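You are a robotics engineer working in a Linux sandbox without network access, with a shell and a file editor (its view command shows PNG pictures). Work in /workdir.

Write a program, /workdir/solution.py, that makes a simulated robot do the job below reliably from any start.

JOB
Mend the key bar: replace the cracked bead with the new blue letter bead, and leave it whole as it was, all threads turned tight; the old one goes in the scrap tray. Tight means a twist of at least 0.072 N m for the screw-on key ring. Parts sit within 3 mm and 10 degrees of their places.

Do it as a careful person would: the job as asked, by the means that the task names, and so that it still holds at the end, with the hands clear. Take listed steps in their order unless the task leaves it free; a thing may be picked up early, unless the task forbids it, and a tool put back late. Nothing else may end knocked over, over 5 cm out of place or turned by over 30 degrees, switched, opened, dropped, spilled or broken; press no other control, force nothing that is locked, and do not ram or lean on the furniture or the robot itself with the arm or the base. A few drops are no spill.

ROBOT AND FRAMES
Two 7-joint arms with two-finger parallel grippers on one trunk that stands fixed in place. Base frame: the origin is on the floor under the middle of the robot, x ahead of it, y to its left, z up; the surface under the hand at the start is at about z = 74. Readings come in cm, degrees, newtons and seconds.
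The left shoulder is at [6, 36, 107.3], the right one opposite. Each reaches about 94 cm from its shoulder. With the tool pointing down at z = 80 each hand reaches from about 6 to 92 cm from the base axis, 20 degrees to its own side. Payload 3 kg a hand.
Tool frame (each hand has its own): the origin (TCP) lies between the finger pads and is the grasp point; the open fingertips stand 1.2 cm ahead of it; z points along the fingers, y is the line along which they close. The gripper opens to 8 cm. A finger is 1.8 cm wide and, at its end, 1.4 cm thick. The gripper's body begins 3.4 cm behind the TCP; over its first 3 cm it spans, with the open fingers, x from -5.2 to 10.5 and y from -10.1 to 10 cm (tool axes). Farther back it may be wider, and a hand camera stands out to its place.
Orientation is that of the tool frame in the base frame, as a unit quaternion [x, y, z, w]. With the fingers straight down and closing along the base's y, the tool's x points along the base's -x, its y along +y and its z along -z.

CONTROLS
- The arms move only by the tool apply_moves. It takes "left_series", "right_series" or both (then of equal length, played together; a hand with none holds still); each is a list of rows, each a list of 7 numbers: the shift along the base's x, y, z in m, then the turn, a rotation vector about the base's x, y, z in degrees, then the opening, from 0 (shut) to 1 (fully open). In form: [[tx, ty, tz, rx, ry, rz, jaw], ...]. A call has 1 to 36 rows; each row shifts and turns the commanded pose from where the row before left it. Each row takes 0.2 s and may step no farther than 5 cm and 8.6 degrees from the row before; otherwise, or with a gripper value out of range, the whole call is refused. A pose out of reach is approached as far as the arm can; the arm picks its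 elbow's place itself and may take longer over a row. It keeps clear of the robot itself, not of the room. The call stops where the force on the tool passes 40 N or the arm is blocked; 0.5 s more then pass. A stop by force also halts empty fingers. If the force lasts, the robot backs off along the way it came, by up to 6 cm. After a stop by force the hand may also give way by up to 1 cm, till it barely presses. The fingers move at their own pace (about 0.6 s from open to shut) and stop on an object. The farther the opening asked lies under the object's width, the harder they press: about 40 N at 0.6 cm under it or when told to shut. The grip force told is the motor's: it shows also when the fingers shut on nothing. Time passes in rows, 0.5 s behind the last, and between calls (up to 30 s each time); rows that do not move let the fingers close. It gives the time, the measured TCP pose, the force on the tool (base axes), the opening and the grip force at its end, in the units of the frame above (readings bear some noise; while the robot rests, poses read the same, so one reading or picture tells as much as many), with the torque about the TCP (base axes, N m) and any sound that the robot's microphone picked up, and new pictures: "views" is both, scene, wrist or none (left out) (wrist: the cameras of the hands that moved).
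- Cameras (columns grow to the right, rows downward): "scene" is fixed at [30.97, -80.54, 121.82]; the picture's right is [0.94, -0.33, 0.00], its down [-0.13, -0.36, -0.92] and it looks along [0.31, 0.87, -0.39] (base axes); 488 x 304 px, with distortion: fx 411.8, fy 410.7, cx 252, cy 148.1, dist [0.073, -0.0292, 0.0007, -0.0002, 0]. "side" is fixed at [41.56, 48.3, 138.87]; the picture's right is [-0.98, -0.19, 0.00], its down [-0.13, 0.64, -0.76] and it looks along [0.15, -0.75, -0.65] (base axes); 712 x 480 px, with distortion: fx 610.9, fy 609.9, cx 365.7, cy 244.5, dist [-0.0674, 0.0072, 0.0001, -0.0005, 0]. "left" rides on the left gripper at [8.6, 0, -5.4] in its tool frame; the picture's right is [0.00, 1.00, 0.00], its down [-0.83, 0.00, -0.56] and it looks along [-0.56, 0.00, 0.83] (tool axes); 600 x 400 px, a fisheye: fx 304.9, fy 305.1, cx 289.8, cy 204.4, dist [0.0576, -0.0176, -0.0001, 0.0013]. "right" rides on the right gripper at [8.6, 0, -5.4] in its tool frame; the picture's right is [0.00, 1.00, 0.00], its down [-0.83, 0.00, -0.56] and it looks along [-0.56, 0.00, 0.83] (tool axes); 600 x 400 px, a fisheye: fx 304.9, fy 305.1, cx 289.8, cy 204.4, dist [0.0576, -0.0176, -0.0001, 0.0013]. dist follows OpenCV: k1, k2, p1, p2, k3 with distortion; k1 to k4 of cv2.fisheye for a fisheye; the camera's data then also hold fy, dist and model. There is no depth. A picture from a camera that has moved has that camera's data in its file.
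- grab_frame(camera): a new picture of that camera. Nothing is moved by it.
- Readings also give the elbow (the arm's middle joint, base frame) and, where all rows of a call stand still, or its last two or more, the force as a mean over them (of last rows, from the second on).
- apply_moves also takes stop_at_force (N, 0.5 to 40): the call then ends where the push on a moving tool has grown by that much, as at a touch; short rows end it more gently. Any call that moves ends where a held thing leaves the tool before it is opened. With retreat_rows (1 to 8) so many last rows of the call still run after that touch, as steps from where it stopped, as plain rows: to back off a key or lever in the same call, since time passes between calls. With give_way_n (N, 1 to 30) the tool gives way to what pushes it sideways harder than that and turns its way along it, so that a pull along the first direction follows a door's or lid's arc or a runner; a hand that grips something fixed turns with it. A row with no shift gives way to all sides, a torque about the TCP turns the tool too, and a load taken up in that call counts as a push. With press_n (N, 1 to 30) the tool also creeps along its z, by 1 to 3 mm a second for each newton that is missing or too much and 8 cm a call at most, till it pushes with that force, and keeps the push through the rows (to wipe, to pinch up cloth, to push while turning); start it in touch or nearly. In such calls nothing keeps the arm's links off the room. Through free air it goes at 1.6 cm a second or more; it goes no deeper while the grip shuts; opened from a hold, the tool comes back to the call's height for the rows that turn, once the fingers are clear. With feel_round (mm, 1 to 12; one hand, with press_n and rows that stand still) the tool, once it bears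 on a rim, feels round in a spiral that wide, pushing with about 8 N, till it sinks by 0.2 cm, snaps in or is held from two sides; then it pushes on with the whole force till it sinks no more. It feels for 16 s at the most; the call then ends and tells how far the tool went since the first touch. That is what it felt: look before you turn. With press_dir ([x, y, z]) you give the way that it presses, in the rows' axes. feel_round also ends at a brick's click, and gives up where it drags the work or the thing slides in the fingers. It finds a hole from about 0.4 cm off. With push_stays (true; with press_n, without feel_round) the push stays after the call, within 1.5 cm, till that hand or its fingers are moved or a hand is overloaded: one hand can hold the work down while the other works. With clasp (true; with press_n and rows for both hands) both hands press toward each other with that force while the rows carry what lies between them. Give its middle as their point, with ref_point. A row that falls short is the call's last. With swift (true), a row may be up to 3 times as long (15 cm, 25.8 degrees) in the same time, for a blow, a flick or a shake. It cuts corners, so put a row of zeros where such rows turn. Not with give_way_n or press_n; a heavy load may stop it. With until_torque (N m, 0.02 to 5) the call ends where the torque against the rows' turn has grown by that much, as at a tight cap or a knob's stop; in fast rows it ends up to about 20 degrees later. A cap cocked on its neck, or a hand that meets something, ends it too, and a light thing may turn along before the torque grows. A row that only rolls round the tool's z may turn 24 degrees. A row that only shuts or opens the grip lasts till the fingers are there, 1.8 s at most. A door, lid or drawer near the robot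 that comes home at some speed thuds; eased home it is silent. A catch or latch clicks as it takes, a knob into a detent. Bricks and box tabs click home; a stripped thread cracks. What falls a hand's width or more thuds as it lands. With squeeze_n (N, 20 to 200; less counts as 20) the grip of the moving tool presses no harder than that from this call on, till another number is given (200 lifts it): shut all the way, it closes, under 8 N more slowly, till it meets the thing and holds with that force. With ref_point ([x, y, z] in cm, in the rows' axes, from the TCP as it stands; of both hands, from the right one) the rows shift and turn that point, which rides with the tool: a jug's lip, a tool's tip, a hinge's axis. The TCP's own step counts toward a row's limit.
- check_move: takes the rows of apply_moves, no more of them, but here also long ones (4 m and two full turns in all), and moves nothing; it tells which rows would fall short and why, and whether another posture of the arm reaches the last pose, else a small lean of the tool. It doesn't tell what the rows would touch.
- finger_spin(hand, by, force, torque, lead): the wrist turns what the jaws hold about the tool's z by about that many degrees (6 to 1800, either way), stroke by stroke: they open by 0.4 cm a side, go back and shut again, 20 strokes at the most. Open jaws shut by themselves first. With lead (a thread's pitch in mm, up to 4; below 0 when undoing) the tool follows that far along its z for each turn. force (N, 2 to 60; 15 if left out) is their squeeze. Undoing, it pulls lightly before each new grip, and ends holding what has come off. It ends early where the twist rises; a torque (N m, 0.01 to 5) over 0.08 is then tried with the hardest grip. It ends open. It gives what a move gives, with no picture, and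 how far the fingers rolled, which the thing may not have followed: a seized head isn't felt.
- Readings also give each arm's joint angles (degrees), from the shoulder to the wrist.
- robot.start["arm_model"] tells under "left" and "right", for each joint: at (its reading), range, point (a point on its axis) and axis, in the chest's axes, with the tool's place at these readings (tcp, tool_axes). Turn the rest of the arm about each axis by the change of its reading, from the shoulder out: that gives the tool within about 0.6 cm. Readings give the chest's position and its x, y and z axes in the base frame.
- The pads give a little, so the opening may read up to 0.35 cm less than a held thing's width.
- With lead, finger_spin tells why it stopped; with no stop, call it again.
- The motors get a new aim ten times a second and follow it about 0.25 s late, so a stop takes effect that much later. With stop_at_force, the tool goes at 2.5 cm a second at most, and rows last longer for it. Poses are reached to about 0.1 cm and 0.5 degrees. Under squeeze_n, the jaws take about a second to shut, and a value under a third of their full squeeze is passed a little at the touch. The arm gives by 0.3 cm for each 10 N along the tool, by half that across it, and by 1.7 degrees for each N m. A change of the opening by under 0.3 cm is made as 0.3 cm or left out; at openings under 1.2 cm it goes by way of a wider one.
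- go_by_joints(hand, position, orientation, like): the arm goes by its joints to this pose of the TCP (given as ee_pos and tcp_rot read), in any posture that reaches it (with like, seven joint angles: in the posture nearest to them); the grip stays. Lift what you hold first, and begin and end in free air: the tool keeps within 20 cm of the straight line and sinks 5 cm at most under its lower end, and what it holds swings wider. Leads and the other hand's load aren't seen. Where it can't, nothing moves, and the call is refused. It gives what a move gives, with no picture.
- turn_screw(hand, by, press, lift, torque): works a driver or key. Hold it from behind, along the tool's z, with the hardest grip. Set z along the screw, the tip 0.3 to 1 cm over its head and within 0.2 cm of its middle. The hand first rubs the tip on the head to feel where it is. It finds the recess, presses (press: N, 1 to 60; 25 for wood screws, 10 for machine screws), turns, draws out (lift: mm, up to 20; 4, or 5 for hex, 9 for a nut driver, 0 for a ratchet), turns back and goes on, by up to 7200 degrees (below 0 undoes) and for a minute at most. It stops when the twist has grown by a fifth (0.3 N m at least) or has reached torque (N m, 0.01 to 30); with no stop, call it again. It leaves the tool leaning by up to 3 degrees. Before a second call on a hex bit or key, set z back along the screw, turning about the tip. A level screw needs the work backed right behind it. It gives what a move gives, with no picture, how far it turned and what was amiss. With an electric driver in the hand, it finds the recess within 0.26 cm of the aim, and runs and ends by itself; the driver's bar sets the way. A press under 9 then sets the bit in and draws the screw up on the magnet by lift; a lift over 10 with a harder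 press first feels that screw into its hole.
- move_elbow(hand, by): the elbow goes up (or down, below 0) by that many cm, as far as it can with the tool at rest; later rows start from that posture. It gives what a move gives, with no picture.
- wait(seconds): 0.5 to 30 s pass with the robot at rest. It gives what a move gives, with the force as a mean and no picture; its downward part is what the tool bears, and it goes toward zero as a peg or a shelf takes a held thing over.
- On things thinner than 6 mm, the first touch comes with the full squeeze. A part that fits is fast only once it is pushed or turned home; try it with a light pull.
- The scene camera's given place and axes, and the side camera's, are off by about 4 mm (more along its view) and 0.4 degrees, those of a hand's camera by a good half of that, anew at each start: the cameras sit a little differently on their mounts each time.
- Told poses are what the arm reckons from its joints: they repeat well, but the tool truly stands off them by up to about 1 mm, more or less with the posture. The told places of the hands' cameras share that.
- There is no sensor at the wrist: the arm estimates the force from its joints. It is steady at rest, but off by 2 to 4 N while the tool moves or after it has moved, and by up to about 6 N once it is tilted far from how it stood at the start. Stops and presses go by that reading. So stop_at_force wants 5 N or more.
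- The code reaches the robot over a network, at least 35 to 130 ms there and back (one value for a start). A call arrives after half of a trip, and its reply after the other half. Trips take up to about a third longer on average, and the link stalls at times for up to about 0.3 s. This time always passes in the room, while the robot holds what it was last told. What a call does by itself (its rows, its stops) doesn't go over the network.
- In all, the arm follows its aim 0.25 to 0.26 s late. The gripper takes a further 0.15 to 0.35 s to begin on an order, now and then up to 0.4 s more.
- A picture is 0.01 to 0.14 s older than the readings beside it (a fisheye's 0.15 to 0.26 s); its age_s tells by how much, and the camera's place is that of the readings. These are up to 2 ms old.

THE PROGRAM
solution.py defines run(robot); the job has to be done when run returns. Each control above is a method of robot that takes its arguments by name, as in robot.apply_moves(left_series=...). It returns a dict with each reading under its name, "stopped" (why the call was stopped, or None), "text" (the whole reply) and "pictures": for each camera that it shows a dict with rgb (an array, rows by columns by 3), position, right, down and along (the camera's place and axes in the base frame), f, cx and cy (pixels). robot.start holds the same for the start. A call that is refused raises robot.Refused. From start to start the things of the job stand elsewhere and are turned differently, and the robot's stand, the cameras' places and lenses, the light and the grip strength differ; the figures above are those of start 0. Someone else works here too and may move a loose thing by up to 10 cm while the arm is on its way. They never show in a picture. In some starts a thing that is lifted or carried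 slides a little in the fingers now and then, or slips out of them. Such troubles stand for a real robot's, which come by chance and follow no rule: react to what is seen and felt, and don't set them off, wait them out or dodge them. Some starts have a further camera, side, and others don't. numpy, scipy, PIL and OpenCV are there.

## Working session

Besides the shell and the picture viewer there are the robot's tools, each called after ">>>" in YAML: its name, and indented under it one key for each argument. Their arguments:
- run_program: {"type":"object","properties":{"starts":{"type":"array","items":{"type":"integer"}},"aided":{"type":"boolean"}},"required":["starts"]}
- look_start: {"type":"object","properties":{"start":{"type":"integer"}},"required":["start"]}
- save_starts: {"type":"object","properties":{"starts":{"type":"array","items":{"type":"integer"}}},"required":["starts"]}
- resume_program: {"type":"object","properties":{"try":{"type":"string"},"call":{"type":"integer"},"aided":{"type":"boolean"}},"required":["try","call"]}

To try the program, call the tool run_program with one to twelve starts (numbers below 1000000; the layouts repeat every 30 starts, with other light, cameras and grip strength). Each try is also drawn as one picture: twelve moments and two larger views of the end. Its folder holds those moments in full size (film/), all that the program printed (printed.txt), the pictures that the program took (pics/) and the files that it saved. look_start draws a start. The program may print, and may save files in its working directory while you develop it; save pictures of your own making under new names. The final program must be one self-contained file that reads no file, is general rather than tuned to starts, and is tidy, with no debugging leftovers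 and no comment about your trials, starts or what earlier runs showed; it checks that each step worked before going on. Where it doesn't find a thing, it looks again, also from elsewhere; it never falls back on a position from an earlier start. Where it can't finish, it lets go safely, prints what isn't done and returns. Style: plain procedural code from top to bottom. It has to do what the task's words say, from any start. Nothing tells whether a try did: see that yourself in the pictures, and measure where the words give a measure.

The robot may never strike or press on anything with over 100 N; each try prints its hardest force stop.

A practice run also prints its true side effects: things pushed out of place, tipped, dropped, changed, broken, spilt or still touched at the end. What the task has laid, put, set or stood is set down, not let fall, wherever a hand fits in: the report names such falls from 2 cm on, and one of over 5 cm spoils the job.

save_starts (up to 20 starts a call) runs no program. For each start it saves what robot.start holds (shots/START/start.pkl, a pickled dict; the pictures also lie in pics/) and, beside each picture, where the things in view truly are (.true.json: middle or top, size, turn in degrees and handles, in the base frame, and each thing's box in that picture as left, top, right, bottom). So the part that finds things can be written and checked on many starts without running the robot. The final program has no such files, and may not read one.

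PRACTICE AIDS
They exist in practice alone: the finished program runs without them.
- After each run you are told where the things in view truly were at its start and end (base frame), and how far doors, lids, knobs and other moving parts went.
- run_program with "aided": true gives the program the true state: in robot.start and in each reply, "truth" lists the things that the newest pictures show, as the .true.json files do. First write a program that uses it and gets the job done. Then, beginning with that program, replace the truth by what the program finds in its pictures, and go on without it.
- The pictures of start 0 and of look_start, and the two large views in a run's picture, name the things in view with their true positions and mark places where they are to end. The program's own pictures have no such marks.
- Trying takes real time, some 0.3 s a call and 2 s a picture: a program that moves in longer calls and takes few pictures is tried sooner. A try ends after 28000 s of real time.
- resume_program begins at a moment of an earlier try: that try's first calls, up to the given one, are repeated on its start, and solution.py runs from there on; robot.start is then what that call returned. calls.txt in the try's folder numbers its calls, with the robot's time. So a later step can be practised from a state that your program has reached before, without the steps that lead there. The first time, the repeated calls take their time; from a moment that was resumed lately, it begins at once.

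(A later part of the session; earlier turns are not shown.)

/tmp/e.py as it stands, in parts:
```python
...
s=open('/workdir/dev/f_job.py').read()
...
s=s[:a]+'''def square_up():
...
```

```bash
cd /workdir && for s in 363 366 377 311; do echo == $s; grep -E "aim ring|entry|turned|spin|lift test|fit ring" runs/062_start$s/log.txt | tail -32 | cut -c1-230 | sed -e 's/  */ /g' | awk '/aim ring/{f=1} f' | cut -c1-200; done
```

```text
== 363
594 #472 aim ring 0 0 [78.54 -6.49 89.28] HELD [-0.04 0.09 -1.68] yaw103.0 tilt0 STAR-88.0 RED-87.0 BAR z75.2 yaw-87.0 tilt0
598 #474 entry -0.29 [-0.6, -1.4, 5.3] HELD [-0.05 0.1 -1.63] yaw103.0 tilt0 STAR-88.0 RED-87.0 BAR z75.2 yaw-87.0 tilt0
604 #477 turned -0.34 [-0.6, -1.0, 2.3] HELD [ 0.09 -0.18 -1.68] yaw-77.0 tilt1 STAR-92.0 RED-91.0 BAR z75.2 yaw-91.0 tilt1
607 #482 lift test 0.6 0.6 1.38 HELD [ 0.1 -0.11 -1.64] yaw-77.0 tilt1 STAR-92.0 RED-91.0 BAR z75.7 yaw-91.0 tilt1
622 #489 spin [78.56 -6.53 87.72 0. 0. ] None ['chest axes: [[1.0, 0.0, 0.0], [0.0, 1.0, 0.0], [0.0, 0.0, 1.0]]', 'fingers rolled: 116.0', 'strokes: 2'] HELD [-0.06 0.03 -1.42] yaw166.0 tilt0 STAR-94.
635 #495 spin [78.54 -6.49 87.66 0. 0.11] None ['chest axes: [[1.0, 0.0, 0.0], [0.0, 1.0, 0.0], [0.0, 0.0, 1.0]]', 'fingers rolled: 180.0', 'strokes: 2'] HELD [-0.04 -0.01 -1.36] yaw-14.0 tilt0 STAR-9
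649 #501 spin [78.53 -6.39 87.69 0.23 -0.12] None ['chest axes: [[1.0, 0.0, 0.0], [0.0, 1.0, 0.0], [0.0, 0.0, 1.0]]', 'fingers rolled: 180.0', 'strokes: 2'] HELD [-0.13 -0.11 -1.39] yaw166.0 tilt0 STA
662 #507 spin [78.4 -6.46 87.67 -0.23 -0.23] None ['chest axes: [[1.0, 0.0, 0.0], [0.0, 1.0, 0.0], [0.0, 0.0, 1.0]]', 'fingers rolled: 180.0', 'strokes: 2'] HELD [ 0.2 -0.04 -1.47] yaw-15.0 tilt0 STAR
676 #513 spin [78.44 -6.47 87.7 0.11 -0.11] None ['chest axes: [[1.0, 0.0, 0.0], [0.0, 1.0, 0.0], [0.0, 0.0, 1.0]]', 'fingers rolled: 180.0', 'strokes: 2'] HELD [-0.04 -0.03 -1.5 ] yaw166.0 tilt0 STAR
690 #519 spin [78.54 -6.39 87.71 0.34 -0. ] None ['chest axes: [[1.0, 0.0, 0.0], [0.0, 1.0, 0.0], [0.0, 0.0, 1.0]]', 'fingers rolled: 180.0', 'strokes: 2'] HELD [ 0.06 -0.11 -1.51] yaw-13.0 tilt0 STAR
704 #525 spin [78.51 -6.44 87.67 0.23 -0.11] None ['chest axes: [[1.0, 0.0, 0.0], [0.0, 1.0, 0.0], [0.0, 0.0, 1.0]]', 'fingers rolled: 180.0', 'strokes: 2'] HELD [-0.01 -0.06 -1.57] yaw167.0 tilt0 STA
717 #531 spin [78.43 -6.54 87.71 0.23 -0.23] None ['chest axes: [[1.0, 0.0, 0.0], [0.0, 1.0, 0.0], [0.0, 0.0, 1.0]]', 'fingers rolled: 180.0', 'strokes: 2'] HELD [ 0.17 0.04 -1.61] yaw-13.0 tilt0 STAR
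731 #537 spin [78.54 -6.41 87.6 -0. 0.11] None ['chest axes: [[1.0, 0.0, 0.0], [0.0, 1.0, 0.0], [0.0, 0.0, 1.0]]', 'fingers rolled: 180.0', 'strokes: 2'] HELD [-0.04 -0.09 -1.5 ] yaw168.0 tilt0 STAR-8
745 #543 spin [78.44 -6.47 87.71 0. 0.23] None ['chest axes: [[1.0, 0.0, 0.0], [0.0, 1.0, 0.0], [0.0, 0.0, 1.0]]', 'fingers rolled: 180.0', 'strokes: 2'] HELD [ 0.16 -0.03 -1.71] yaw-13.0 tilt0 STAR-8
758 #549 spin [78.51 -6.52 87.7 0.11 0.11] None ['chest axes: [[1.0, 0.0, 0.0], [0.0, 1.0, 0.0], [0.0, 0.0, 1.0]]', 'fingers rolled: 180.0', 'strokes: 2'] HELD [-0.11 0.02 -1.7 ] yaw167.0 tilt0 STAR-8
784 #555 spin [ 78.44 -6.44 87.64 134.2 -0.11] the twist at the wrist rose to the torque asked for ['fingers rolled: 94.0', 'strokes: 3', 'stopped: the twist at the wrist rose to the torque asked for'
794 #563 fit ring [78.53 -6.51 85.95 60.3 ] 1.3 ERR [ 0.03 -0.11 -0.05 -0.7 ] tilt0
814 #571 spin [78.49 -6.51 87.72 42.2 0. ] the twist at the wrist rose to the torque asked for ['fingers rolled: 9.0', 'strokes: 2', 'stopped: the twist at the wrist rose to the torque asked for'] HEL
821 #578 fit ring [78.49 -6.51 85.95 59.72] 0.9 ERR [-0.01 -0.01 -0.05 -0.28] tilt0
846 #598 fit ring [78.53 -6.48 85.91 64.31] 0.9 ERR [ 0.03 -0.08 -0.09 1.31] tilt0
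== 366
574 #458 aim ring 0 0 [78.54 -6.41 89.33] HELD [ 0.06 -0.09 -1.63] yaw-71.0 tilt0 STAR-85.0 RED-85.0 BAR z75.2 yaw-86.0 tilt0
578 #460 entry -0.34 [-1.8, -1.9, 5.1] HELD [ 0.08 -0.09 -1.58] yaw-72.0 tilt0 STAR-84.0 RED-85.0 BAR z75.2 yaw-87.0 tilt0
584 #463 turned -0.41 [0.0, -1.0, 3.2] HELD [-0.03 -0.01 -1.61] yaw107.0 tilt0 STAR-90.0 RED-91.0 BAR z75.2 yaw-93.0 tilt0
587 #468 lift test 0.6 0.6 1.39 HELD [ 0. 0.02 -1.62] yaw107.0 tilt0 STAR-90.0 RED-91.0 BAR z75.8 yaw-93.0 tilt0
603 #475 spin [78.5 -6.49 87.7 0.11 0.11] None ['chest axes: [[1.0, 0.0, 0.0], [0.0, 1.0, 0.0], [0.0, 0.0, 1.0]]', 'fingers rolled: 118.0', 'strokes: 2'] HELD [ 0.1 -0.01 -1.4 ] yaw-10.0 tilt0 STAR-91
617 #481 spin [78.45 -6.53 87.66 0. 0.11] None ['chest axes: [[1.0, 0.0, 0.0], [0.0, 1.0, 0.0], [0.0, 0.0, 1.0]]', 'fingers rolled: 180.0', 'strokes: 2'] HELD [-0.05 0.03 -1.36] yaw169.0 tilt0 STAR-91
631 #487 spin [78.43 -6.5 87.72 -0.23 -0.11] None ['chest axes: [[1.0, 0.0, 0.0], [0.0, 1.0, 0.0], [0.0, 0.0, 1.0]]', 'fingers rolled: 180.0', 'strokes: 2'] HELD [ 0.17 0. -1.42] yaw-11.0 tilt0 STAR-9
645 #493 spin [78.34 -6.53 87.73 0.23 -0.34] None ['chest axes: [[1.0, 0.0, 0.0], [0.0, 1.0, 0.0], [0.0, 0.0, 1.0]]', 'fingers rolled: 180.0', 'strokes: 2'] HELD [ 0.06 0.03 -1.53] yaw168.0 tilt0 STAR
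659 #499 spin [78.48 -6.49 87.59 0. -0.23] None ['chest axes: [[1.0, 0.0, 0.0], [0.0, 1.0, 0.0], [0.0, 0.0, 1.0]]', 'fingers rolled: 180.0', 'strokes: 2'] HELD [ 0.02 -0.01 -1.39] yaw-12.0 tilt0 STAR-
673 #505 spin [78.36 -6.53 87.79 0.11 -0.23] None ['chest axes: [[1.0, 0.0, 0.0], [0.0, 1.0, 0.0], [0.0, 0.0, 1.0]]', 'fingers rolled: 180.0', 'strokes: 2'] HELD [ 0.04 0.03 -1.59] yaw167.0 tilt0 STAR
687 #511 spin [78.46 -6.53 87.66 0.34 -0.23] None ['chest axes: [[1.0, 0.0, 0.0], [0.0, 1.0, 0.0], [0.0, 0.0, 1.0]]', 'fingers rolled: 180.0', 'strokes: 2'] HELD [ 0.04 0.03 -1.56] yaw-12.0 tilt0 STAR
701 #517 spin [78.4 -6.45 87.66 0. 0.11] None ['chest axes: [[1.0, 0.0, 0.0], [0.0, 1.0, 0.0], [0.0, 0.0, 1.0]]', 'fingers rolled: 180.0', 'strokes: 2'] HELD [ 0. -0.05 -1.56] yaw167.0 tilt0 STAR-92.0
715 #523 spin [78.31 -6.55 87.68 0.23 -0. ] None ['chest axes: [[1.0, 0.0, 0.0], [0.0, 1.0, 0.0], [0.0, 0.0, 1.0]]', 'fingers rolled: 180.0', 'strokes: 2'] HELD [ 0.29 -0.05 -1.58] yaw-14.0 tilt0 STAR
729 #529 spin [78.41 -6.55 87.65 0.11 -0.34] None ['chest axes: [[1.0, 0.0, 0.0], [0.0, 1.0, 0.0], [0.0, 0.0, 1.0]]', 'fingers rolled: 180.0', 'strokes: 2'] HELD [-0.01 0.05 -1.65] yaw166.0 tilt0 STAR
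743 #535 spin [78.36 -6.61 87.75 0.34 -0.34] None ['chest axes: [[1.0, 0.0, 0.0], [0.0, 1.0, 0.0], [0.0, 0.0, 1.0]]', 'fingers rolled: 180.0', 'strokes: 2'] HELD [ 0.24 0.11 -1.75] yaw-14.0 tilt0 STAR
769 #541 spin [ 78.43 -6.38 87.66 138.06 0.2 ] the twist at the wrist rose to the torque asked for ['fingers rolled: 94.0', 'strokes: 3', 'stopped: the twist at the wrist rose to the torque asked for'
780 #549 fit ring [78.42 -6.55 85.92 60.95] 1.2 ERR [-0.08 0.05 -0.08 -0.05] tilt0
799 #555 spin [78.31 -6.47 87.72 41.11 -0.36] the twist at the wrist rose to the torque asked for ['fingers rolled: 9.0', 'strokes: 2', 'stopped: the twist at the wrist rose to the torque asked for'] 
806 #562 fit ring [78.47 -6.53 85.9 58.82] 1.5 ERR [-0.03 0.07 -0.1 -1.18] tilt0
830 #582 fit ring [78.43 -6.52 85.91 63.47] 1.3 ERR [-0.07 0.08 -0.09 0.47] tilt0
== 377
448 #381 aim ring 0 0 [ 58.47 -11.61 89.34] HELD [ 0.03 0.01 -1.64] yaw-63.0 tilt0 STAR-86.0 RED-86.0 BAR z75.2 yaw-87.0 tilt0
452 #383 entry -0.31 [-0.3, -0.2, 2.8] HELD [-0.02 -0.03 -1.61] yaw-63.0 tilt0 STAR-87.0 RED-87.0 BAR z75.2 yaw-89.0 tilt0
458 #386 turned -0.33 [-1.2, -1.6, 1.9] HELD [ 0.03 0.06 -1.69] yaw117.0 tilt0 STAR-92.0 RED-92.0 BAR z75.2 yaw-94.0 tilt0
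461 #391 lift test 0.6 0.6 1.39 HELD [ 0. 0.03 -1.63] yaw117.0 tilt0 STAR-92.0 RED-91.0 BAR z75.8 yaw-93.0 tilt0
476 #398 spin [ 58.53 -11.56 87.7 -0.11 0.11] None ['chest axes: [[1.0, 0.0, 0.0], [0.0, 1.0, 0.0], [0.0, 0.0, 1.0]]', 'fingers rolled: 115.0', 'strokes: 2'] HELD [ 0.07 0.06 -1.4 ] yaw2.0 tilt0 STAR-
489 #404 spin [ 58.57 -11.56 87.72 -0.23 0.23] None ['chest axes: [[1.0, 0.0, 0.0], [0.0, 1.0, 0.0], [0.0, 0.0, 1.0]]', 'fingers rolled: 180.0', 'strokes: 2'] HELD [-0.17 0.06 -1.42] yaw-177.0 tilt0 S
503 #410 spin [ 58.49 -11.57 87.7 0.35 0.34] None ['chest axes: [[1.0, 0.0, 0.0], [0.0, 1.0, 0.0], [0.0, 0.0, 1.0]]', 'fingers rolled: 180.0', 'strokes: 2'] HELD [ 0.01 0.07 -1.4 ] yaw3.0 tilt0 STAR-9
516 #416 spin [ 58.53 -11.57 87.7 0. 0.23] None ['chest axes: [[1.0, 0.0, 0.0], [0.0, 1.0, 0.0], [0.0, 0.0, 1.0]]', 'fingers rolled: 180.0', 'strokes: 2'] HELD [-0.13 0.07 -1.5 ] yaw-177.0 tilt0 STAR-
530 #422 spin [ 58.53 -11.61 87.64 0. 0. ] None ['chest axes: [[1.0, 0.0, 0.0], [0.0, 1.0, 0.0], [0.0, 0.0, 1.0]]', 'fingers rolled: 180.0', 'strokes: 2'] HELD [ 0.07 0.11 -1.44] yaw3.0 tilt0 STAR-92.
543 #428 spin [ 58.57 -11.54 87.71 0.11 0.23] None ['chest axes: [[1.0, 0.0, 0.0], [0.0, 1.0, 0.0], [0.0, 0.0, 1.0]]', 'fingers rolled: 180.0', 'strokes: 2'] HELD [-0.17 0.04 -1.51] yaw-175.0 tilt0 ST
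557 #434 spin [ 58.51 -11.57 87.72 0. 0. ] None ['chest axes: [[1.0, 0.0, 0.0], [0.0, 1.0, 0.0], [0.0, 0.0, 1.0]]', 'fingers rolled: 180.0', 'strokes: 2'] HELD [ 0.09 0.07 -1.62] yaw5.0 tilt0 STAR-92.
570 #440 spin [ 58.46 -11.57 87.63 0.23 -0.23] None ['chest axes: [[1.0, 0.0, 0.0], [0.0, 1.0, 0.0], [0.0, 0.0, 1.0]]', 'fingers rolled: 180.0', 'strokes: 2'] HELD [-0.06 0.07 -1.53] yaw-174.0 tilt0 S
584 #446 spin [ 58.55 -11.61 87.7 0.11 0.23] None ['chest axes: [[1.0, 0.0, 0.0], [0.0, 1.0, 0.0], [0.0, 0.0, 1.0]]', 'fingers rolled: 180.0', 'strokes: 2'] HELD [ 0.05 0.11 -1.6 ] yaw7.0 tilt0 STAR-9
597 #452 spin [ 58.52 -11.56 87.72 0.34 0.11] None ['chest axes: [[1.0, 0.0, 0.0], [0.0, 1.0, 0.0], [0.0, 0.0, 1.0]]', 'fingers rolled: 180.0', 'strokes: 2'] HELD [-0.12 0.06 -1.72] yaw-173.0 tilt0 ST
611 #458 spin [ 58.51 -11.57 87.68 -0.11 -0.11] None ['chest axes: [[1.0, 0.0, 0.0], [0.0, 1.0, 0.0], [0.0, 0.0, 1.0]]', 'fingers rolled: 180.0', 'strokes: 2'] HELD [ 0.09 0.07 -1.68] yaw7.0 tilt0 STA
632 #464 spin [ 58.57 -11.55 87.62 110.36 0.26] the twist at the wrist rose to the torque asked for ['fingers rolled: 94.0', 'strokes: 3', 'stopped: the twist at the wrist rose to the torque asked for
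645 #467 spin [ 58.6 -11.66 87.64 100.23 0.15] the twist at the wrist rose to the torque asked for ['fingers rolled: 8.0', 'strokes: 2', 'stopped: the twist at the wrist rose to the torque asked for']
654 #474 fit ring [ 58.53 -11.58 85.97 78.12] 1.4 ERR [ 0.03 0.02 -0.03 1.12] tilt0
677 #494 fit ring [ 58.51 -11.58 85.98 77.66] 1.8 ERR [ 0.01 0.02 -0.02 0.66] tilt0
== 311
512 #409 aim ring 0 0 [73.48 -6.57 89.35] HELD [ 0.02 -0.03 -1.65] yaw-64.0 tilt0 STAR-88.0 RED-88.0 BAR z75.2 yaw-87.0 tilt0
516 #411 entry -0.3 [-1.1, 0.7, 5.4] HELD [ 0.07 0.02 -1.62] yaw-64.0 tilt0 STAR-88.0 RED-88.0 BAR z75.2 yaw-87.0 tilt0
522 #414 turned -0.34 [-3.9, 1.0, 2.4] HELD [ 0.04 -0.01 -1.68] yaw116.0 tilt1 STAR-92.0 RED-92.0 BAR z75.2 yaw-91.0 tilt1
524 #419 lift test 0.6 0.6 1.41 HELD [ 0.05 -0.01 -1.65] yaw116.0 tilt1 STAR-92.0 RED-92.0 BAR z75.8 yaw-91.0 tilt1
539 #426 spin [73.46 -6.52 87.73 -0.46 0. ] None ['chest axes: [[1.0, 0.0, 0.0], [0.0, 1.0, 0.0], [0.0, 0.0, 1.0]]', 'fingers rolled: 115.0', 'strokes: 2'] HELD [ 0.04 0.02 -1.43] yaw2.0 tilt0 STAR-94
553 #432 spin [73.59 -6.43 87.69 0.34 0.34] None ['chest axes: [[1.0, 0.0, 0.0], [0.0, 1.0, 0.0], [0.0, 0.0, 1.0]]', 'fingers rolled: 180.0', 'strokes: 2'] HELD [-0.19 -0.07 -1.39] yaw-177.0 tilt0 STA
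567 #438 spin [73.46 -6.47 87.7 0.23 0.34] None ['chest axes: [[1.0, 0.0, 0.0], [0.0, 1.0, 0.0], [0.0, 0.0, 1.0]]', 'fingers rolled: 180.0', 'strokes: 2'] HELD [ 0.04 -0.03 -1.4 ] yaw3.0 tilt0 STAR-95
580 #444 spin [73.67 -6.48 87.62 0.23 0.23] None ['chest axes: [[1.0, 0.0, 0.0], [0.0, 1.0, 0.0], [0.0, 0.0, 1.0]]', 'fingers rolled: 180.0', 'strokes: 2'] HELD [-0.27 -0.02 -1.42] yaw-176.0 tilt0 STA
594 #450 spin [73.55 -6.57 87.74 0.11 0.23] None ['chest axes: [[1.0, 0.0, 0.0], [0.0, 1.0, 0.0], [0.0, 0.0, 1.0]]', 'fingers rolled: 180.0', 'strokes: 2'] HELD [-0.05 0.07 -1.54] yaw5.0 tilt0 STAR-93
608 #456 spin [73.59 -6.44 87.67 0.23 0. ] None ['chest axes: [[1.0, 0.0, 0.0], [0.0, 1.0, 0.0], [0.0, 0.0, 1.0]]', 'fingers rolled: 180.0', 'strokes: 2'] HELD [-0.19 -0.06 -1.47] yaw-173.0 tilt0 STAR
622 #462 spin [73.67 -6.51 87.67 0.46 0. ] None ['chest axes: [[1.0, 0.0, 0.0], [0.0, 1.0, 0.0], [0.0, 0.0, 1.0]]', 'fingers rolled: 180.0', 'strokes: 2'] HELD [-0.07 0.01 -1.57] yaw11.0 tilt0 STAR-95
636 #468 spin [73.48 -6.52 87.75 0.46 0.11] None ['chest axes: [[1.0, 0.0, 0.0], [0.0, 1.0, 0.0], [0.0, 0.0, 1.0]]', 'fingers rolled: 180.0', 'strokes: 2'] HELD [-0.08 0.02 -1.65] yaw-168.0 tilt0 STAR
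650 #474 spin [73.52 -6.58 87.68 0.23 0.11] None ['chest axes: [[1.0, 0.0, 0.0], [0.0, 1.0, 0.0], [0.0, 0.0, 1.0]]', 'fingers rolled: 180.0', 'strokes: 2'] HELD [-0.02 0.08 -1.58] yaw13.0 tilt0 STAR-9
663 #480 spin [73.62 -6.51 87.7 0.23 0.23] None ['chest axes: [[1.0, 0.0, 0.0], [0.0, 1.0, 0.0], [0.0, 0.0, 1.0]]', 'fingers rolled: 180.0', 'strokes: 2'] HELD [-0.22 0.01 -1.7 ] yaw-165.0 tilt0 STAR-
677 #486 spin [73.47 -6.46 87.68 0.23 0.11] None ['chest axes: [[1.0, 0.0, 0.0], [0.0, 1.0, 0.0], [0.0, 0.0, 1.0]]', 'fingers rolled: 180.0', 'strokes: 2'] HELD [ 0.03 -0.04 -1.68] yaw17.0 tilt0 STAR-
697 #492 spin [ 73.58 -6.6 87.69 121.85 -0.01] the twist at the wrist rose to the torque asked for ['fingers rolled: 94.0', 'strokes: 3', 'stopped: the twist at the wrist rose to the torque asked for'
710 #495 spin [ 73.6 -6.66 87.69 101.93 -0.16] the twist at the wrist rose to the torque asked for ['fingers rolled: 12.0', 'strokes: 2', 'stopped: the twist at the wrist rose to the torque asked for'
719 #502 fit ring [73.57 -6.52 85.91 87.47] 1.1 ERR [ 0.07 0.08 -0.09 0.47] tilt0
743 #522 fit ring [73.56 -6.54 85.93 89.33] 1.1 ERR [ 0.06 0.06 -0.07 -0.67] tilt0
```

```bash
cd /workdir && cat > dev/ringstat.py <<'E'
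import glob,re,sys,numpy as np
def w(a): return (a-90+90)%180-90
rows=[]
for d in sorted(glob.glob('runs/0*_start*')):
    if int(d[5:8])<int(sys.argv[1]): continue
    try: L=open(d+'/log.txt').read().split('\n')
    except: continue
    ent=None; spins=[]; end=None; on=''; home=None; turned=None
    for l in L:
        l=re.sub(' +',' ',l)
        y=re.search(r'HELD \[.*?\] yaw(-?[\d.]+)',l); b=re.search(r'BAR z[\d.]+ yaw(-?[\d.]+)',l)
        if home is None and ' fit ring ' in l: home=float(l.split('[')[1].split(']')[0].split()[3])
        if ' aim ring' in l and y: ent=float(y[1]); spins=[]
        if ' turned on' in l: on+=' on'+l.split('turned on')[1].split()[0]
        elif ' turned ' in l and y and b: turned=float(y[1])-float(b[1])
        if ' spin ' in l:
            spins.append((float(l.split('[')[1].split()[3]), 'twist' in l[:140], float(y[1]) if y else np.nan, (re.search(r'rolled: ([\d.]+)',l) or [0,0])[1], float(b[1]) if b else np.nan))
        if ' right [' in l:
            m=re.search(r"'screw-', (-?[\d.]+)",l); end=float(m[1]) if m else None
    if ent is None or end is None or not spins: continue
    k=[i for i,s in enumerate(spins) if s[1]]
    if not k: continue
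    k=k[0]
    print(d[5:].ljust(13),f'home{home:4.0f} ent{w(ent):4.0f} n{k} before{w(spins[k-1][2]-90):4.0f} |',' '.join(f'h{s[0]:.0f} r{s[3]} y{w(s[2]):.0f} b{s[4]+90:.0f};' for s in spins[k:]),on,f'END{w(end):4.0f}  end-ent{w(end)-w(ent):4.0f}')
E
python3 dev/ringstat.py 45
```

```text
045_start100  home  91 ent  28 n11 before  15 | h124 r94.0 y2 b-2; h104 r12.0 y-2 b0;  END  -2  end-ent -30
045_start107  home  91 ent  26 n11 before   1 | h124 r105.0 y4 b-4; h114 r2.0 y-4 b-2;  END  -2  end-ent -28
045_start111  home  91 ent  28 n11 before   8 | h118 r105.0 y9 b-4; h108 r3.0 y2 b-1;  on6 END  -1  end-ent -29
045_start113  home  91 ent  26 n11 before   4 | h125 r94.0 y5 b-2; h101 r20.0 y-5 b-4;  END  -1  end-ent -27
045_start114  home  92 ent  28 n11 before   4 | h125 r95.0 y9 b-3; h110 r9.0 y2 b-2;  END   3  end-ent -25
045_start117  home  91 ent  26 n11 before  13 | h123 r94.0 y4 b-3; h105 r9.0 y0 b-1;  END   1  end-ent -25
045_start118  home  92 ent  25 n11 before   7 | h122 r94.0 y0 b-2; h113 r2.0 y-3 b0;  END  -3  end-ent -28
045_start48   home  90 ent  27 n11 before  14 | h120 r101.0 y8 b-1; h105 r9.0 y0 b-1;  END   1  end-ent -26
045_start93   home  92 ent  27 n11 before   3 | h117 r101.0 y3 b-1; h105 r2.0 y0 b-2;  END   2  end-ent -25
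045_start96   home  90 ent  26 n11 before  17 | h107 r112.0 y3 b-4; h97 r2.0 y-4 b-1;  END  -2  end-ent -28
045_start99   home  93 ent  28 n11 before  10 | h110 r102.0 y5 b-4; h100 r2.0 y-4 b-3;  END  -1  end-ent -29
048_start121  home  90 ent  27 n11 before  13 | h115 r101.0 y8 b-4; h106 r2.0 y2 b-1;  on5 END   1  end-ent -26
048_start122  home  92 ent  27 n11 before   3 | h115 r113.0 y7 b-4; h105 r2.0 y-2 b-3;  END   0  end-ent -27
048_start123  home  91 ent  26 n11 before   1 | h120 r94.0 y0 b0; h100 r12.0 y-4 b-1;  END  -3  end-ent -29
048_start124  home  89 ent  25 n11 before  16 | h120 r102.0 y6 b-1; h105 r2.0 y0 b-1;  END   0  end-ent -25
048_start126  home  90 ent  27 n11 before  18 | h108 r101.0 y4 b-3; h98 r2.0 y-2 b-2;  END   0  end-ent -27
048_start127  home  89 ent  27 n11 before  19 | h108 r101.0 y3 b-4; h100 r2.0 y-3 b-1;  END  -2  end-ent -29
048_start128  home  90 ent  25 n11 before  11 | h107 r112.0 y2 b-4; h98 r2.0 y-4 b-1;  END  -4  end-ent -29
048_start129  home  94 ent  30 n11 before   4 | h119 r101.0 y9 b-2; h109 r3.0 y1 b-1;  END   2  end-ent -28
048_start131  home  91 ent  27 n11 before  15 | h122 r101.0 y7 b-1; h105 r9.0 y1 b-2;  on6 END   3  end-ent -24
048_start134  home  92 ent  29 n11 before  15 | h125 r95.0 y5 b-1; h105 r12.0 y1 b-2;  END   3  end-ent -26
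048_start136  home  91 ent  27 n11 before   4 | h115 r106.0 y7 b-4; h103 r2.0 y-2 b-2;  END   0  end-ent -27
048_start137  home  91 ent  26 n11 before   5 | h125 r94.0 y8 b-1; h109 r9.0 y4 b-2;  on7 on6 END   6  end-ent -20
053_start152  home  91 ent  27 n11 before   4 | h116 r105.0 y9 b-4; h105 r2.0 y1 b-1;  END   3  end-ent -24
053_start155  home  90 ent  26 n11 before   1 | h132 r101.0 y13 b3; h113 r9.0 y4 b-2;  on8 END  -2  end-ent -28
053_start158  home  90 ent  26 n11 before   7 | h110 r102.0 y3 b-4; h101 r2.0 y-4 b0;  END  -4  end-ent -30
053_start161  home  91 ent  26 n11 before   1 | h111 r112.0 y5 b-4; h102 r2.0 y-4 b-2;  END  -2  end-ent -28
053_start164  home  92 ent  27 n11 before   8 | h108 r101.0 y3 b-4; h99 r2.0 y-2 b-1;  END  -1  end-ent -28
053_start167  home  90 ent  27 n11 before   4 | h121 r94.0 y1 b-2; h106 r9.0 y-3 b-3;  END   0  end-ent -27
053_start170  home  92 ent  23 n11 before -13 | h116 r122.0 y0 b0; h96 r11.0 y-4 b-1;  END  -2  end-ent -25
053_start173  home  92 ent  28 n11 before   7 | h123 r94.0 y6 b-2; h105 r2.0 y1 b-2;  on5 END   1  end-ent -27
053_start176  home  92 ent  28 n11 before   2 | h125 r94.0 y3 b-1; h112 r2.0 y-7 b-3;  END  -5  end-ent -33
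053_start179  home  92 ent  28 n11 before   9 | h123 r95.0 y3 b0; h106 r9.0 y-2 b-2;  END   0  end-ent -28
053_start180  home  92 ent  27 n11 before   8 | h111 r100.0 y6 b-4; h102 r2.0 y-1 b-1;  END   1  end-ent -26
053_start183  home  90 ent  24 n11 before  -1 | h118 r93.0 y1 b-1; h101 r12.0 y-3 b-1;  END   0  end-ent -24
054_start184  home  89 ent  27 n11 before  14 | h122 r94.0 y1 b-2; h102 r12.0 y-2 b-3;  END   0  end-ent -27
054_start187  home  90 ent  27 n11 before   5 | h119 r101.0 y5 b-1; h105 r9.0 y0 b-1;  END   0  end-ent -27
054_start189  home  92 ent  28 n11 before  17 | h125 r94.0 y6 b-2; h106 r12.0 y2 b-2;  END   3  end-ent -25
054_start190  home  92 ent  27 n11 before  16 | h119 r94.0 y3 b0; h100 r12.0 y-2 b-1;  END   0  end-ent -27
054_start192  home  91 ent  25 n11 before   6 | h113 r105.0 y6 b-4; h103 r2.0 y-2 b-1;  END   1  end-ent -24
054_start193  home  89 ent  26 n11 before   8 | h125 r95.0 y2 b-2; h112 r9.0 y-5 b-2;  END  -2  end-ent -28
054_start195  home  89 ent  27 n11 before  13 | h116 r106.0 y8 b-4; h108 r2.0 y0 b-2;  on5 END  -2  end-ent -29
054_start196  home  89 ent  27 n11 before  13 | h124 r94.0 y3 b-2; h107 r9.0 y-1 b-3;  END   2  end-ent -25
054_start199  home  88 ent  25 n11 before  16 | h118 r94.0 y0 b-2; h99 r12.0 y-3 b-1;  END  -3  end-ent -28
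054_start202  home  89 ent  27 n11 before  15 | h125 r94.0 y5 b1; h106 r9.0 y0 b-3;  on6 END  -3  end-ent -30
054_start205  home  88 ent  26 n11 before  12 | h118 r94.0 y-3 b-2; h99 r12.0 y-6 b-3;  END  -2  end-ent -28
058_start186  home  91 ent  28 n11 before   6 | h125 r94.0 y4 b-1; h113 r2.0 y-8 b-1;  END  -7  end-ent -35
058_start314  home  91 ent  26 n11 before   8 | h115 r101.0 y2 b-1; h100 r3.0 y-1 b-1;  END  -1  end-ent -27
058_start316  home  92 ent  28 n11 before   2 | h108 r101.0 y3 b-4; h99 r2.0 y-5 b-3;  END  -3  end-ent -31
058_start319  home  90 ent  26 n11 before  10 | h115 r101.0 y7 b-3; h104 r2.0 y-2 b-2;  END   2  end-ent -24
058_start322  home  94 ent  25 n11 before  -5 | h112 r119.0 y4 b-4; h102 r2.0 y-3 b-1;  END  -3  end-ent -28
058_start327  home  90 ent  24 n11 before  15 | h124 r95.0 y4 b-1; h104 r12.0 y1 b-2;  on6 END   3  end-ent -21
058_start333  home  90 ent  27 n11 before   6 | h122 r95.0 y4 b-2; h103 r12.0 y0 b-1;  END   0  end-ent -27
058_start336  home  92 ent  29 n11 before   9 | h110 r102.0 y4 b-4; h102 r2.0 y-2 b-3;  END   2  end-ent -27
058_start342  home  91 ent  26 n11 before   1 | h108 r101.0 y3 b-4; h98 r2.0 y-5 b-2;  END  -1  end-ent -27
058_start344  home  93 ent  25 n11 before  -1 | h113 r112.0 y6 b-4; h103 r3.0 y-3 b-3;  END   1  end-ent -24
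058_start345  home  90 ent  27 n11 before  14 | h124 r94.0 y8 b0; h105 r12.0 y1 b-2;  on5 END   3  end-ent -24
062_start306  home  89 ent  28 n11 before  11 | h115 r106.0 y9 b-4; h104 r2.0 y1 b-3;  END   2  end-ent -26
062_start311  home  89 ent  26 n11 before  17 | h122 r94.0 y1 b-1; h102 r12.0 y-3 b-3;  END   0  end-ent -26
062_start314  home  91 ent  27 n11 before  16 | h119 r102.0 y4 b-1; h102 r12.0 y0 b-1;  END   0  end-ent -27
062_start341  home  91 ent  26 n11 before   8 | h122 r94.0 y1 b0; h102 r12.0 y-2 b-1;  END   0  end-ent -26
062_start363  home  90 ent  13 n11 before -13 | h134 r94.0 y-30 b-3; h42 r9.0 y-30 b-4;  END -27  end-ent -40
062_start366  home  92 ent  19 n11 before -14 | h138 r94.0 y-29 b-2; h41 r9.0 y-30 b-4;  END -27  end-ent -46
062_start371  home  89 ent  26 n11 before  15 | h123 r94.0 y2 b-1; h101 r9.0 y-6 b-4;  END  -2  end-ent -28
062_start374  home  91 ent  24 n11 before  -3 | h114 r115.0 y-2 b1; h99 r2.0 y-9 b-2;  END  -6  end-ent -30
062_start376  home  91 ent  25 n11 before   3 | h110 r101.0 y2 b-2; h101 r2.0 y-5 b-1;  END  -3  end-ent -28
062_start377  home  89 ent  27 n11 before   7 | h110 r94.0 y-10 b-3; h100 r8.0 y-13 b0;  END -13  end-ent -40
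062_start393  home  91 ent  24 n11 before   2 | h115 r101.0 y4 b0; h100 r2.0 y-2 b-1;  END  -2  end-ent -26
062_start396  home  91 ent  30 n11 before  14 | h127 r94.0 y7 b-3; h115 r9.0 y-4 b-2;  END  -2  end-ent -32
```

```bash
cd /workdir && cat > dev/ringstat2.py <<'E'
import glob,re,sys,numpy as np
def w(a): return (a-90+90)%180-90
R=[]
for d in sorted(glob.glob('runs/0*_start*')):
    if int(d[5:8])<int(sys.argv[1]): continue
    try: L=open(d+'/log.txt').read().split('\n')
    except: continue
    ent=None; spins=[]; end=None; grip=None; e=t=None; lastfit=None
    for l in L:
        l=re.sub(' +',' ',l)
        y=re.search(r'HELD \[(.*?)\] yaw(-?[\d.]+) tilt(\d+)',l); b=re.search(r'BAR z[\d.]+ yaw(-?[\d.]+)',l)
        if ' gripped ring' in l and grip is None: grip=float(l.split()[5])
        if ' fit ring' in l and 'ERR' in l and not spins: lastfit=l.split('ERR')[1]
        if ' aim ring' in l and y: ent=float(y[2]); spins=[]; aimz=float(y[1].split()[2]); ff=lastfit
        if ' entry ' in l and y and b: e=(float(l.split()[3]), float(l.split('[')[1].split(']')[0].split(',')[2]), float(y[1].split()[2]), float(y[2]), float(b[1]))
        if ' turned ' in l and 'on' not in l.split()[3] and y and b: t=(float(l.split()[3]), float(y[1].split()[2]), float(y[2]), float(b[1]))
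        if ' spin ' in l: spins.append(1)
        if ' right [' in l:
            m=re.search(r"'screw-', (-?[\d.]+)",l); end=float(m[1]) if m else None
            m=re.search(r"'bead b', (-?[\d.]+)",l); bar=float(m[1])+90 if m else 0
    if ent is None or end is None or not spins or not e or not t: continue
    R.append((w(end)-bar-w(ent), f'{d[5:]:13s} grip{grip:5.1f} ent{w(ent):3.0f} aimz{aimz:5.2f} entry{e[0]:5.2f} F{e[1]:4.1f} foot{e[0]+1.62+e[2]:5.2f} y{w(e[3]):3.0f} b{e[4]+90:3.0f} | turned{t[0]:5.2f} foot{t[0]+1.62+t[1]:5.2f} y{w(t[2]):3.0f} b{t[3]+90:3.0f} end-bar{w(end)-bar:4.0f}'))
R.sort()
for r in R[:12]+R[len(R)//2-3:len(R)//2+3]+R[-8:]: print(f'{r[0]:4.0f}',r[1])
E
python3 dev/ringstat2.py 45; for s in 363 366; do grep -B3 -A1 "gripped ring" runs/062_start$s/log.txt | tail -5 | cut -c1-200; done
```

```text
 -46 062_start366  grip 36.5 ent 19 aimz-1.63 entry-0.34 F 5.1 foot-0.30 y 18 b  3 | turned-0.41 foot-0.40 y 17 b -3 end-bar -27
 -40 062_start363  grip 38.7 ent 13 aimz-1.68 entry-0.29 F 5.3 foot-0.30 y 13 b  3 | turned-0.34 foot-0.40 y 13 b -1 end-bar -27
 -39 062_start377  grip 40.2 ent 27 aimz-1.64 entry-0.31 F 2.8 foot-0.30 y 27 b  1 | turned-0.33 foot-0.40 y 27 b -4 end-bar -12
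 -35 058_start186  grip 31.4 ent 28 aimz-1.59 entry-0.35 F 7.9 foot-0.30 y 28 b  3 | turned-0.40 foot-0.30 y 28 b -1 end-bar  -7
 -33 053_start176  grip 29.7 ent 28 aimz-1.67 entry-0.27 F 1.1 foot-0.30 y 28 b  1 | turned-0.29 foot-0.40 y 28 b -2 end-bar  -5
 -32 062_start396  grip 39.1 ent 30 aimz-1.56 entry-0.40 F 5.5 foot-0.30 y 30 b  3 | turned-0.45 foot-0.40 y 30 b -1 end-bar  -2
 -31 062_start374  grip 35.6 ent 24 aimz-1.67 entry-0.30 F 6.5 foot-0.30 y 24 b  3 | turned-0.30 foot-0.40 y 24 b -1 end-bar  -7
 -30 045_start100  grip 31.5 ent 28 aimz-1.63 entry-0.36 F 5.3 foot-0.30 y 28 b  3 | turned-0.42 foot-0.40 y 27 b -2 end-bar  -2
 -30 058_start316  grip 35.8 ent 28 aimz-1.63 entry-0.31 F 4.7 foot-0.30 y 28 b  3 | turned-0.35 foot-0.30 y 28 b -3 end-bar  -2
 -29 045_start111  grip 35.9 ent 28 aimz-1.60 entry-0.34 F 6.9 foot-0.30 y 28 b  3 | turned-0.37 foot-0.40 y 28 b -2 end-bar  -1
 -29 045_start99   grip 27.1 ent 28 aimz-1.61 entry-0.34 F 4.9 foot-0.30 y 28 b  3 | turned-0.38 foot-0.40 y 28 b -4 end-bar  -1
 -29 048_start123  grip 29.6 ent 26 aimz-1.64 entry-0.28 F 4.2 foot-0.30 y 26 b  2 | turned-0.33 foot-0.40 y 25 b -3 end-bar  -3
 -27 048_start122  grip 37.4 ent 27 aimz-1.56 entry-0.37 F 7.1 foot-0.30 y 27 b  3 | turned-0.37 foot-0.40 y 27 b -1 end-bar   0
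 -27 048_start126  grip 22.1 ent 27 aimz-1.66 entry-0.34 F 6.5 foot-0.30 y 27 b  3 | turned-0.39 foot-0.40 y 27 b -3 end-bar   0
 -27 053_start161  grip 38.4 ent 26 aimz-1.60 entry-0.34 F 7.7 foot-0.30 y 26 b  4 | turned-0.37 foot-0.40 y 26 b  0 end-bar  -1
 -27 053_start167  grip 30.7 ent 27 aimz-1.62 entry-0.32 F 5.6 foot-0.30 y 27 b  3 | turned-0.35 foot-0.30 y 27 b  0 end-bar   0
 -27 054_start190  grip 27.1 ent 27 aimz-1.61 entry-0.30 F 1.4 foot-0.30 y 27 b  2 | turned-0.35 foot-0.40 y 27 b  0 end-bar   0
 -27 054_start199  grip 21.2 ent 25 aimz-1.59 entry-0.32 F 6.1 foot-0.30 y 25 b  2 | turned-0.39 foot-0.40 y 25 b -3 end-bar  -2
 -25 058_start344  grip 35.1 ent 25 aimz-1.63 entry-0.29 F 5.4 foot-0.30 y 25 b  2 | turned-0.34 foot-0.40 y 25 b -3 end-bar   0
 -25 062_start306  grip 37.0 ent 28 aimz-1.58 entry-0.33 F 5.3 foot-0.30 y 28 b  0 | turned-0.34 foot-0.30 y 28 b -4 end-bar   3
 -25 062_start393  grip 22.5 ent 24 aimz-1.71 entry-0.26 F 6.6 foot-0.30 y 24 b  0 | turned-0.30 foot-0.40 y 23 b -4 end-bar  -1
 -24 048_start131  grip 29.7 ent 27 aimz-1.53 entry-0.37 F 7.1 foot-0.30 y 27 b  0 | turned-0.40 foot-0.40 y 27 b -2 end-bar   3
 -24 054_start189  grip 27.4 ent 28 aimz-1.60 entry-0.40 F 2.4 foot-0.30 y 28 b  0 | turned-0.44 foot-0.40 y 28 b -2 end-bar   4
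 -24 058_start345  grip 23.3 ent 27 aimz-1.67 entry-0.30 F 1.7 foot-0.30 y 27 b  3 | turned-0.36 foot-0.40 y 27 b  1 end-bar   3
 -20 048_start137  grip 38.4 ent 26 aimz-1.58 entry-0.38 F-0.3 foot-0.30 y 26 b  0 | turned-0.43 foot-0.30 y 26 b -3 end-bar   6
 -20 058_start327  grip 20.8 ent 24 aimz-1.53 entry-0.36 F 5.3 foot-0.30 y 24 b  2 | turned-0.44 foot-0.40 y 24 b -3 end-bar   4
794 #563 side 18 [-0.11  0.01  0.06] 1.36
794 #563 rod [78.52 -6.49]  ERR [0.02 0.01] yaw-93.0 tilt0
794 #563 stack [89 91]
802 #569 gripped ring 1.4 39.3 [78.52 -6.48 87.72]  HELD [ 0.08 -0.02 -1.72] yaw61.0 tilt0 STAR-88.0 RED-92.0 BAR z75.2 yaw-93.0 tilt0
814 #571 spin [78.49 -6.51 87.72 42.2   0.  ] the twist at the wrist rose to the torque asked for ['fingers rolled: 9.0', 'strokes: 2', 'stopped: the twist at the wrist rose to the torque asked for'] 
780 #549 side 15 [0.   0.04 0.06] 1.49
780 #549 rod [78.38 -6.49]  ERR [-0.12  0.11] yaw-92.0 tilt0
780 #549 stack [89 90]
786 #553 gripped ring 1.41 35.6 [78.34 -6.48 87.72]  HELD [-0.04 -0.02 -1.72] yaw-119.0 tilt1 STAR-90.0 RED-91.0 BAR z75.2 yaw-92.0 tilt1
799 #555 spin [78.31 -6.47 87.72 41.11 -0.36] the twist at the wrist rose to the torque asked for ['fingers rolled: 9.0', 'strokes: 2', 'stopped: the twist at the wrist rose to the torque asked for'] 
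```

```bash
cd /workdir && cat > dev/ringstat3.py <<'E'
import glob,re,sys,numpy as np
def w(a): return (a-90+90)%180-90
R=[]
for d in sorted(glob.glob('runs/0*_start*')):
    try: L=open(d+'/log.txt').read().split('\n')
    except: continue
    e=t=None; tw=None; n=0
    for l in L:
        l=re.sub(' +',' ',l)
        y=re.search(r'HELD \[(.*?)\] yaw(-?[\d.]+) tilt(\d+)',l); b=re.search(r'BAR z[\d.]+ yaw(-?[\d.]+)',l)
        if ' entry ' in l and y and 'STAR' in l: e=(float(y[2]), float(b[1]) if b else np.nan, l.split()[3]); tw=None; n=0
        if ' spin ' in l and y and e:
            n+=1
            if 'twist' in l[:140]: tw=(float(y[2]), float(b[1]) if b else np.nan, n)
    if e and tw: R.append((w(e[0])-(e[1]+90), w(tw[0])-(tw[1]+90), d[5:], e, tw[2]))
R.sort()
import collections
for r in R:
    if not (22<=r[0]<=28 and abs(r[1])<8): print(r)
print(collections.Counter((int(r[0]) if r[0]==r[0] else -1) for r in R))
E
python3 dev/ringstat3.py
```

```text
(10.0, -26.0, '062_start363', (103.0, -87.0, '-0.29'), 13)
(15.0, -26.0, '062_start366', (-72.0, -87.0, '-0.34'), 13)
(20.0, -3.0, '053_start170', (-67.0, -87.0, '-0.29'), 13)
(21.0, -7.0, '062_start374', (-66.0, -87.0, '-0.3'), 13)
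(21.0, -2.0, '044_start53', (-66.0, -87.0, '-0.31'), 13)
(26.0, -13.0, '062_start377', (-63.0, -89.0, '-0.31'), 13)
(27.0, 32.0, '041_start22', (-63.0, -90.0, '-0.35'), 13)
(29.0, 3.0, '041_start11', (-61.0, -90.0, '-0.31'), 13)
Counter({25: 24, 24: 23, 26: 16, 23: 12, 27: 10, 22: 5, 28: 5, 21: 2, 10: 1, 15: 1, 20: 1, 29: 1})
```

```bash
cd /workdir && for d in 062_start363 062_start366 062_start377 041_start22 058_start186 048_start137 062_start311 062_start314; do echo == $d; awk '/aim ring/{f=1} /lift test/{f=0} f' runs/$d/log.txt | sed -e 's/  */ /g' | cut -c1-190; done; sed -n '/aim ring/,$p' runs/062_start377/log.txt | head -0; grep -n "" runs/062_start377/calls.txt | sed -n 380,392p | cut -c1-220
```

```text
== 062_start363
594 #472 aim ring 0 0 [78.54 -6.49 89.28] HELD [-0.04 0.09 -1.68] yaw103.0 tilt0 STAR-88.0 RED-87.0 BAR z75.2 yaw-87.0 tilt0
598 #474 entry -0.29 [-0.6, -1.4, 5.3] HELD [-0.05 0.1 -1.63] yaw103.0 tilt0 STAR-88.0 RED-87.0 BAR z75.2 yaw-87.0 tilt0
604 #477 turned -0.34 [-0.6, -1.0, 2.3] HELD [ 0.09 -0.18 -1.68] yaw-77.0 tilt1 STAR-92.0 RED-91.0 BAR z75.2 yaw-91.0 tilt1
== 062_start366
574 #458 aim ring 0 0 [78.54 -6.41 89.33] HELD [ 0.06 -0.09 -1.63] yaw-71.0 tilt0 STAR-85.0 RED-85.0 BAR z75.2 yaw-86.0 tilt0
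578 #460 entry -0.34 [-1.8, -1.9, 5.1] HELD [ 0.08 -0.09 -1.58] yaw-72.0 tilt0 STAR-84.0 RED-85.0 BAR z75.2 yaw-87.0 tilt0
584 #463 turned -0.41 [0.0, -1.0, 3.2] HELD [-0.03 -0.01 -1.61] yaw107.0 tilt0 STAR-90.0 RED-91.0 BAR z75.2 yaw-93.0 tilt0
== 062_start377
448 #381 aim ring 0 0 [ 58.47 -11.61 89.34] HELD [ 0.03 0.01 -1.64] yaw-63.0 tilt0 STAR-86.0 RED-86.0 BAR z75.2 yaw-87.0 tilt0
452 #383 entry -0.31 [-0.3, -0.2, 2.8] HELD [-0.02 -0.03 -1.61] yaw-63.0 tilt0 STAR-87.0 RED-87.0 BAR z75.2 yaw-89.0 tilt0
458 #386 turned -0.33 [-1.2, -1.6, 1.9] HELD [ 0.03 0.06 -1.69] yaw117.0 tilt0 STAR-92.0 RED-92.0 BAR z75.2 yaw-94.0 tilt0
== 041_start22
432 #382 aim ring 0 0 [63.41 -6.7 89.27] HELD [-0.01 0.1 -1.67] yaw-63.0 tilt0 STAR-87.0 RED-87.0 BAR z75.2 yaw-87.0 tilt0
436 #383 STOP stopped in row 17 (right hand): the force on the tool changed by as mu [63.41, -6.72, 88.01] [-0.6, -1.2, 0.3]
438 #385 entry -0.35 [-1.5, -1.3, 5.9] HELD [-0.07 0.17 -1.57] yaw-63.0 tilt0 STAR-87.0 RED-90.0 BAR z75.2 yaw-90.0 tilt0
444 #388 turned -0.38 [-2.9, -1.6, 3.1] HELD [ 0.1 -0.07 -1.64] yaw117.0 tilt2 STAR-90.0 RED-93.0 BAR z75.2 yaw-93.0 tilt2
== 058_start186
536 #451 aim ring 0 0 [78.49 -6.59 89.29] HELD [ 0.01 -0.01 -1.59] yaw-62.0 tilt0 STAR-85.0 RED-86.0 BAR z75.2 yaw-86.0 tilt0
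541 #452 STOP stopped in row 17 (right hand): the force on the tool changed by as mu [78.51, -6.57, 87.98] [1.0, 1.8, 3.0]
542 #454 entry -0.35 [0.4, 1.5, 7.9] HELD [ 0.07 -0.04 -1.57] yaw-62.0 tilt0 STAR-85.0 RED-86.0 BAR z75.2 yaw-87.0 tilt0
548 #457 turned -0.4 [0.7, 2.5, 5.4] HELD [-0.02 0.09 -1.52] yaw118.0 tilt0 STAR-90.0 RED-91.0 BAR z75.2 yaw-91.0 tilt0
== 048_start137
456 #382 aim ring 0 0 [ 58.59 -11.48 89.28] HELD [ 0.01 -0.12 -1.58] yaw-64.0 tilt0 STAR-86.0 RED-88.0 BAR z75.2 yaw-87.0 tilt0
461 #383 STOP stopped in row 17 (right hand): the force on the tool changed by as mu [58.69, -11.46, 87.95] [-1.1, 0.7, -0.8]
462 #384 STOP stopped in row 4 (right hand): the force on the tool changed by as muc [58.66, -11.48, 87.94] [-1.0, 0.6, -0.3]
462 #385 entry -0.38 [-1.0, 0.6, -0.3] HELD [ 0.04 -0.12 -1.54] yaw-64.0 tilt1 STAR-96.0 RED-98.0 BAR z75.2 yaw-90.0 tilt1
468 #388 turned -0.43 [-1.1, 1.1, 2.1] HELD [-0.04 0.07 -1.49] yaw116.0 tilt0 STAR-100.0 RED-101.0 BAR z75.2 yaw-93.0 tilt0
== 062_start311
512 #409 aim ring 0 0 [73.48 -6.57 89.35] HELD [ 0.02 -0.03 -1.65] yaw-64.0 tilt0 STAR-88.0 RED-88.0 BAR z75.2 yaw-87.0 tilt0
516 #411 entry -0.3 [-1.1, 0.7, 5.4] HELD [ 0.07 0.02 -1.62] yaw-64.0 tilt0 STAR-88.0 RED-88.0 BAR z75.2 yaw-87.0 tilt0
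522 #414 turned -0.34 [-3.9, 1.0, 2.4] HELD [ 0.04 -0.01 -1.68] yaw116.0 tilt1 STAR-92.0 RED-92.0 BAR z75.2 yaw-91.0 tilt1
== 062_start314
438 #373 aim ring 0 0 [73.47 -1.63 89.3 ] HELD [-0.07 0.13 -1.6 ] yaw-63.0 tilt0 STAR-86.0 RED-87.0 BAR z75.2 yaw-87.0 tilt0
442 #375 entry -0.3 [-0.1, -2.3, 4.4] HELD [-0.01 0.13 -1.62] yaw-63.0 tilt0 STAR-82.0 RED-87.0 BAR z75.2 yaw-88.0 tilt0
448 #378 turned -0.37 [-0.3, -0.3, 1.4] HELD [ 0. -0.01 -1.65] yaw117.0 tilt1 STAR-88.0 RED-92.0 BAR z75.2 yaw-93.0 tilt1
380:380 448.3 s apply_moves
381:381 448.4 s grab_frame
382:382 452.4 s apply_moves
383:383 452.5 s grab_frame
384:384 453.2 s apply_moves
385:385 458.4 s apply_moves
386:386 458.6 s grab_frame
387:387 459.4 s apply_moves
388:388 459.7 s grab_frame
389:389 460.9 s apply_moves
390:390 461.3 s grab_frame
391:391 461.5 s grab_frame
392:392 462.6 s apply_moves
```

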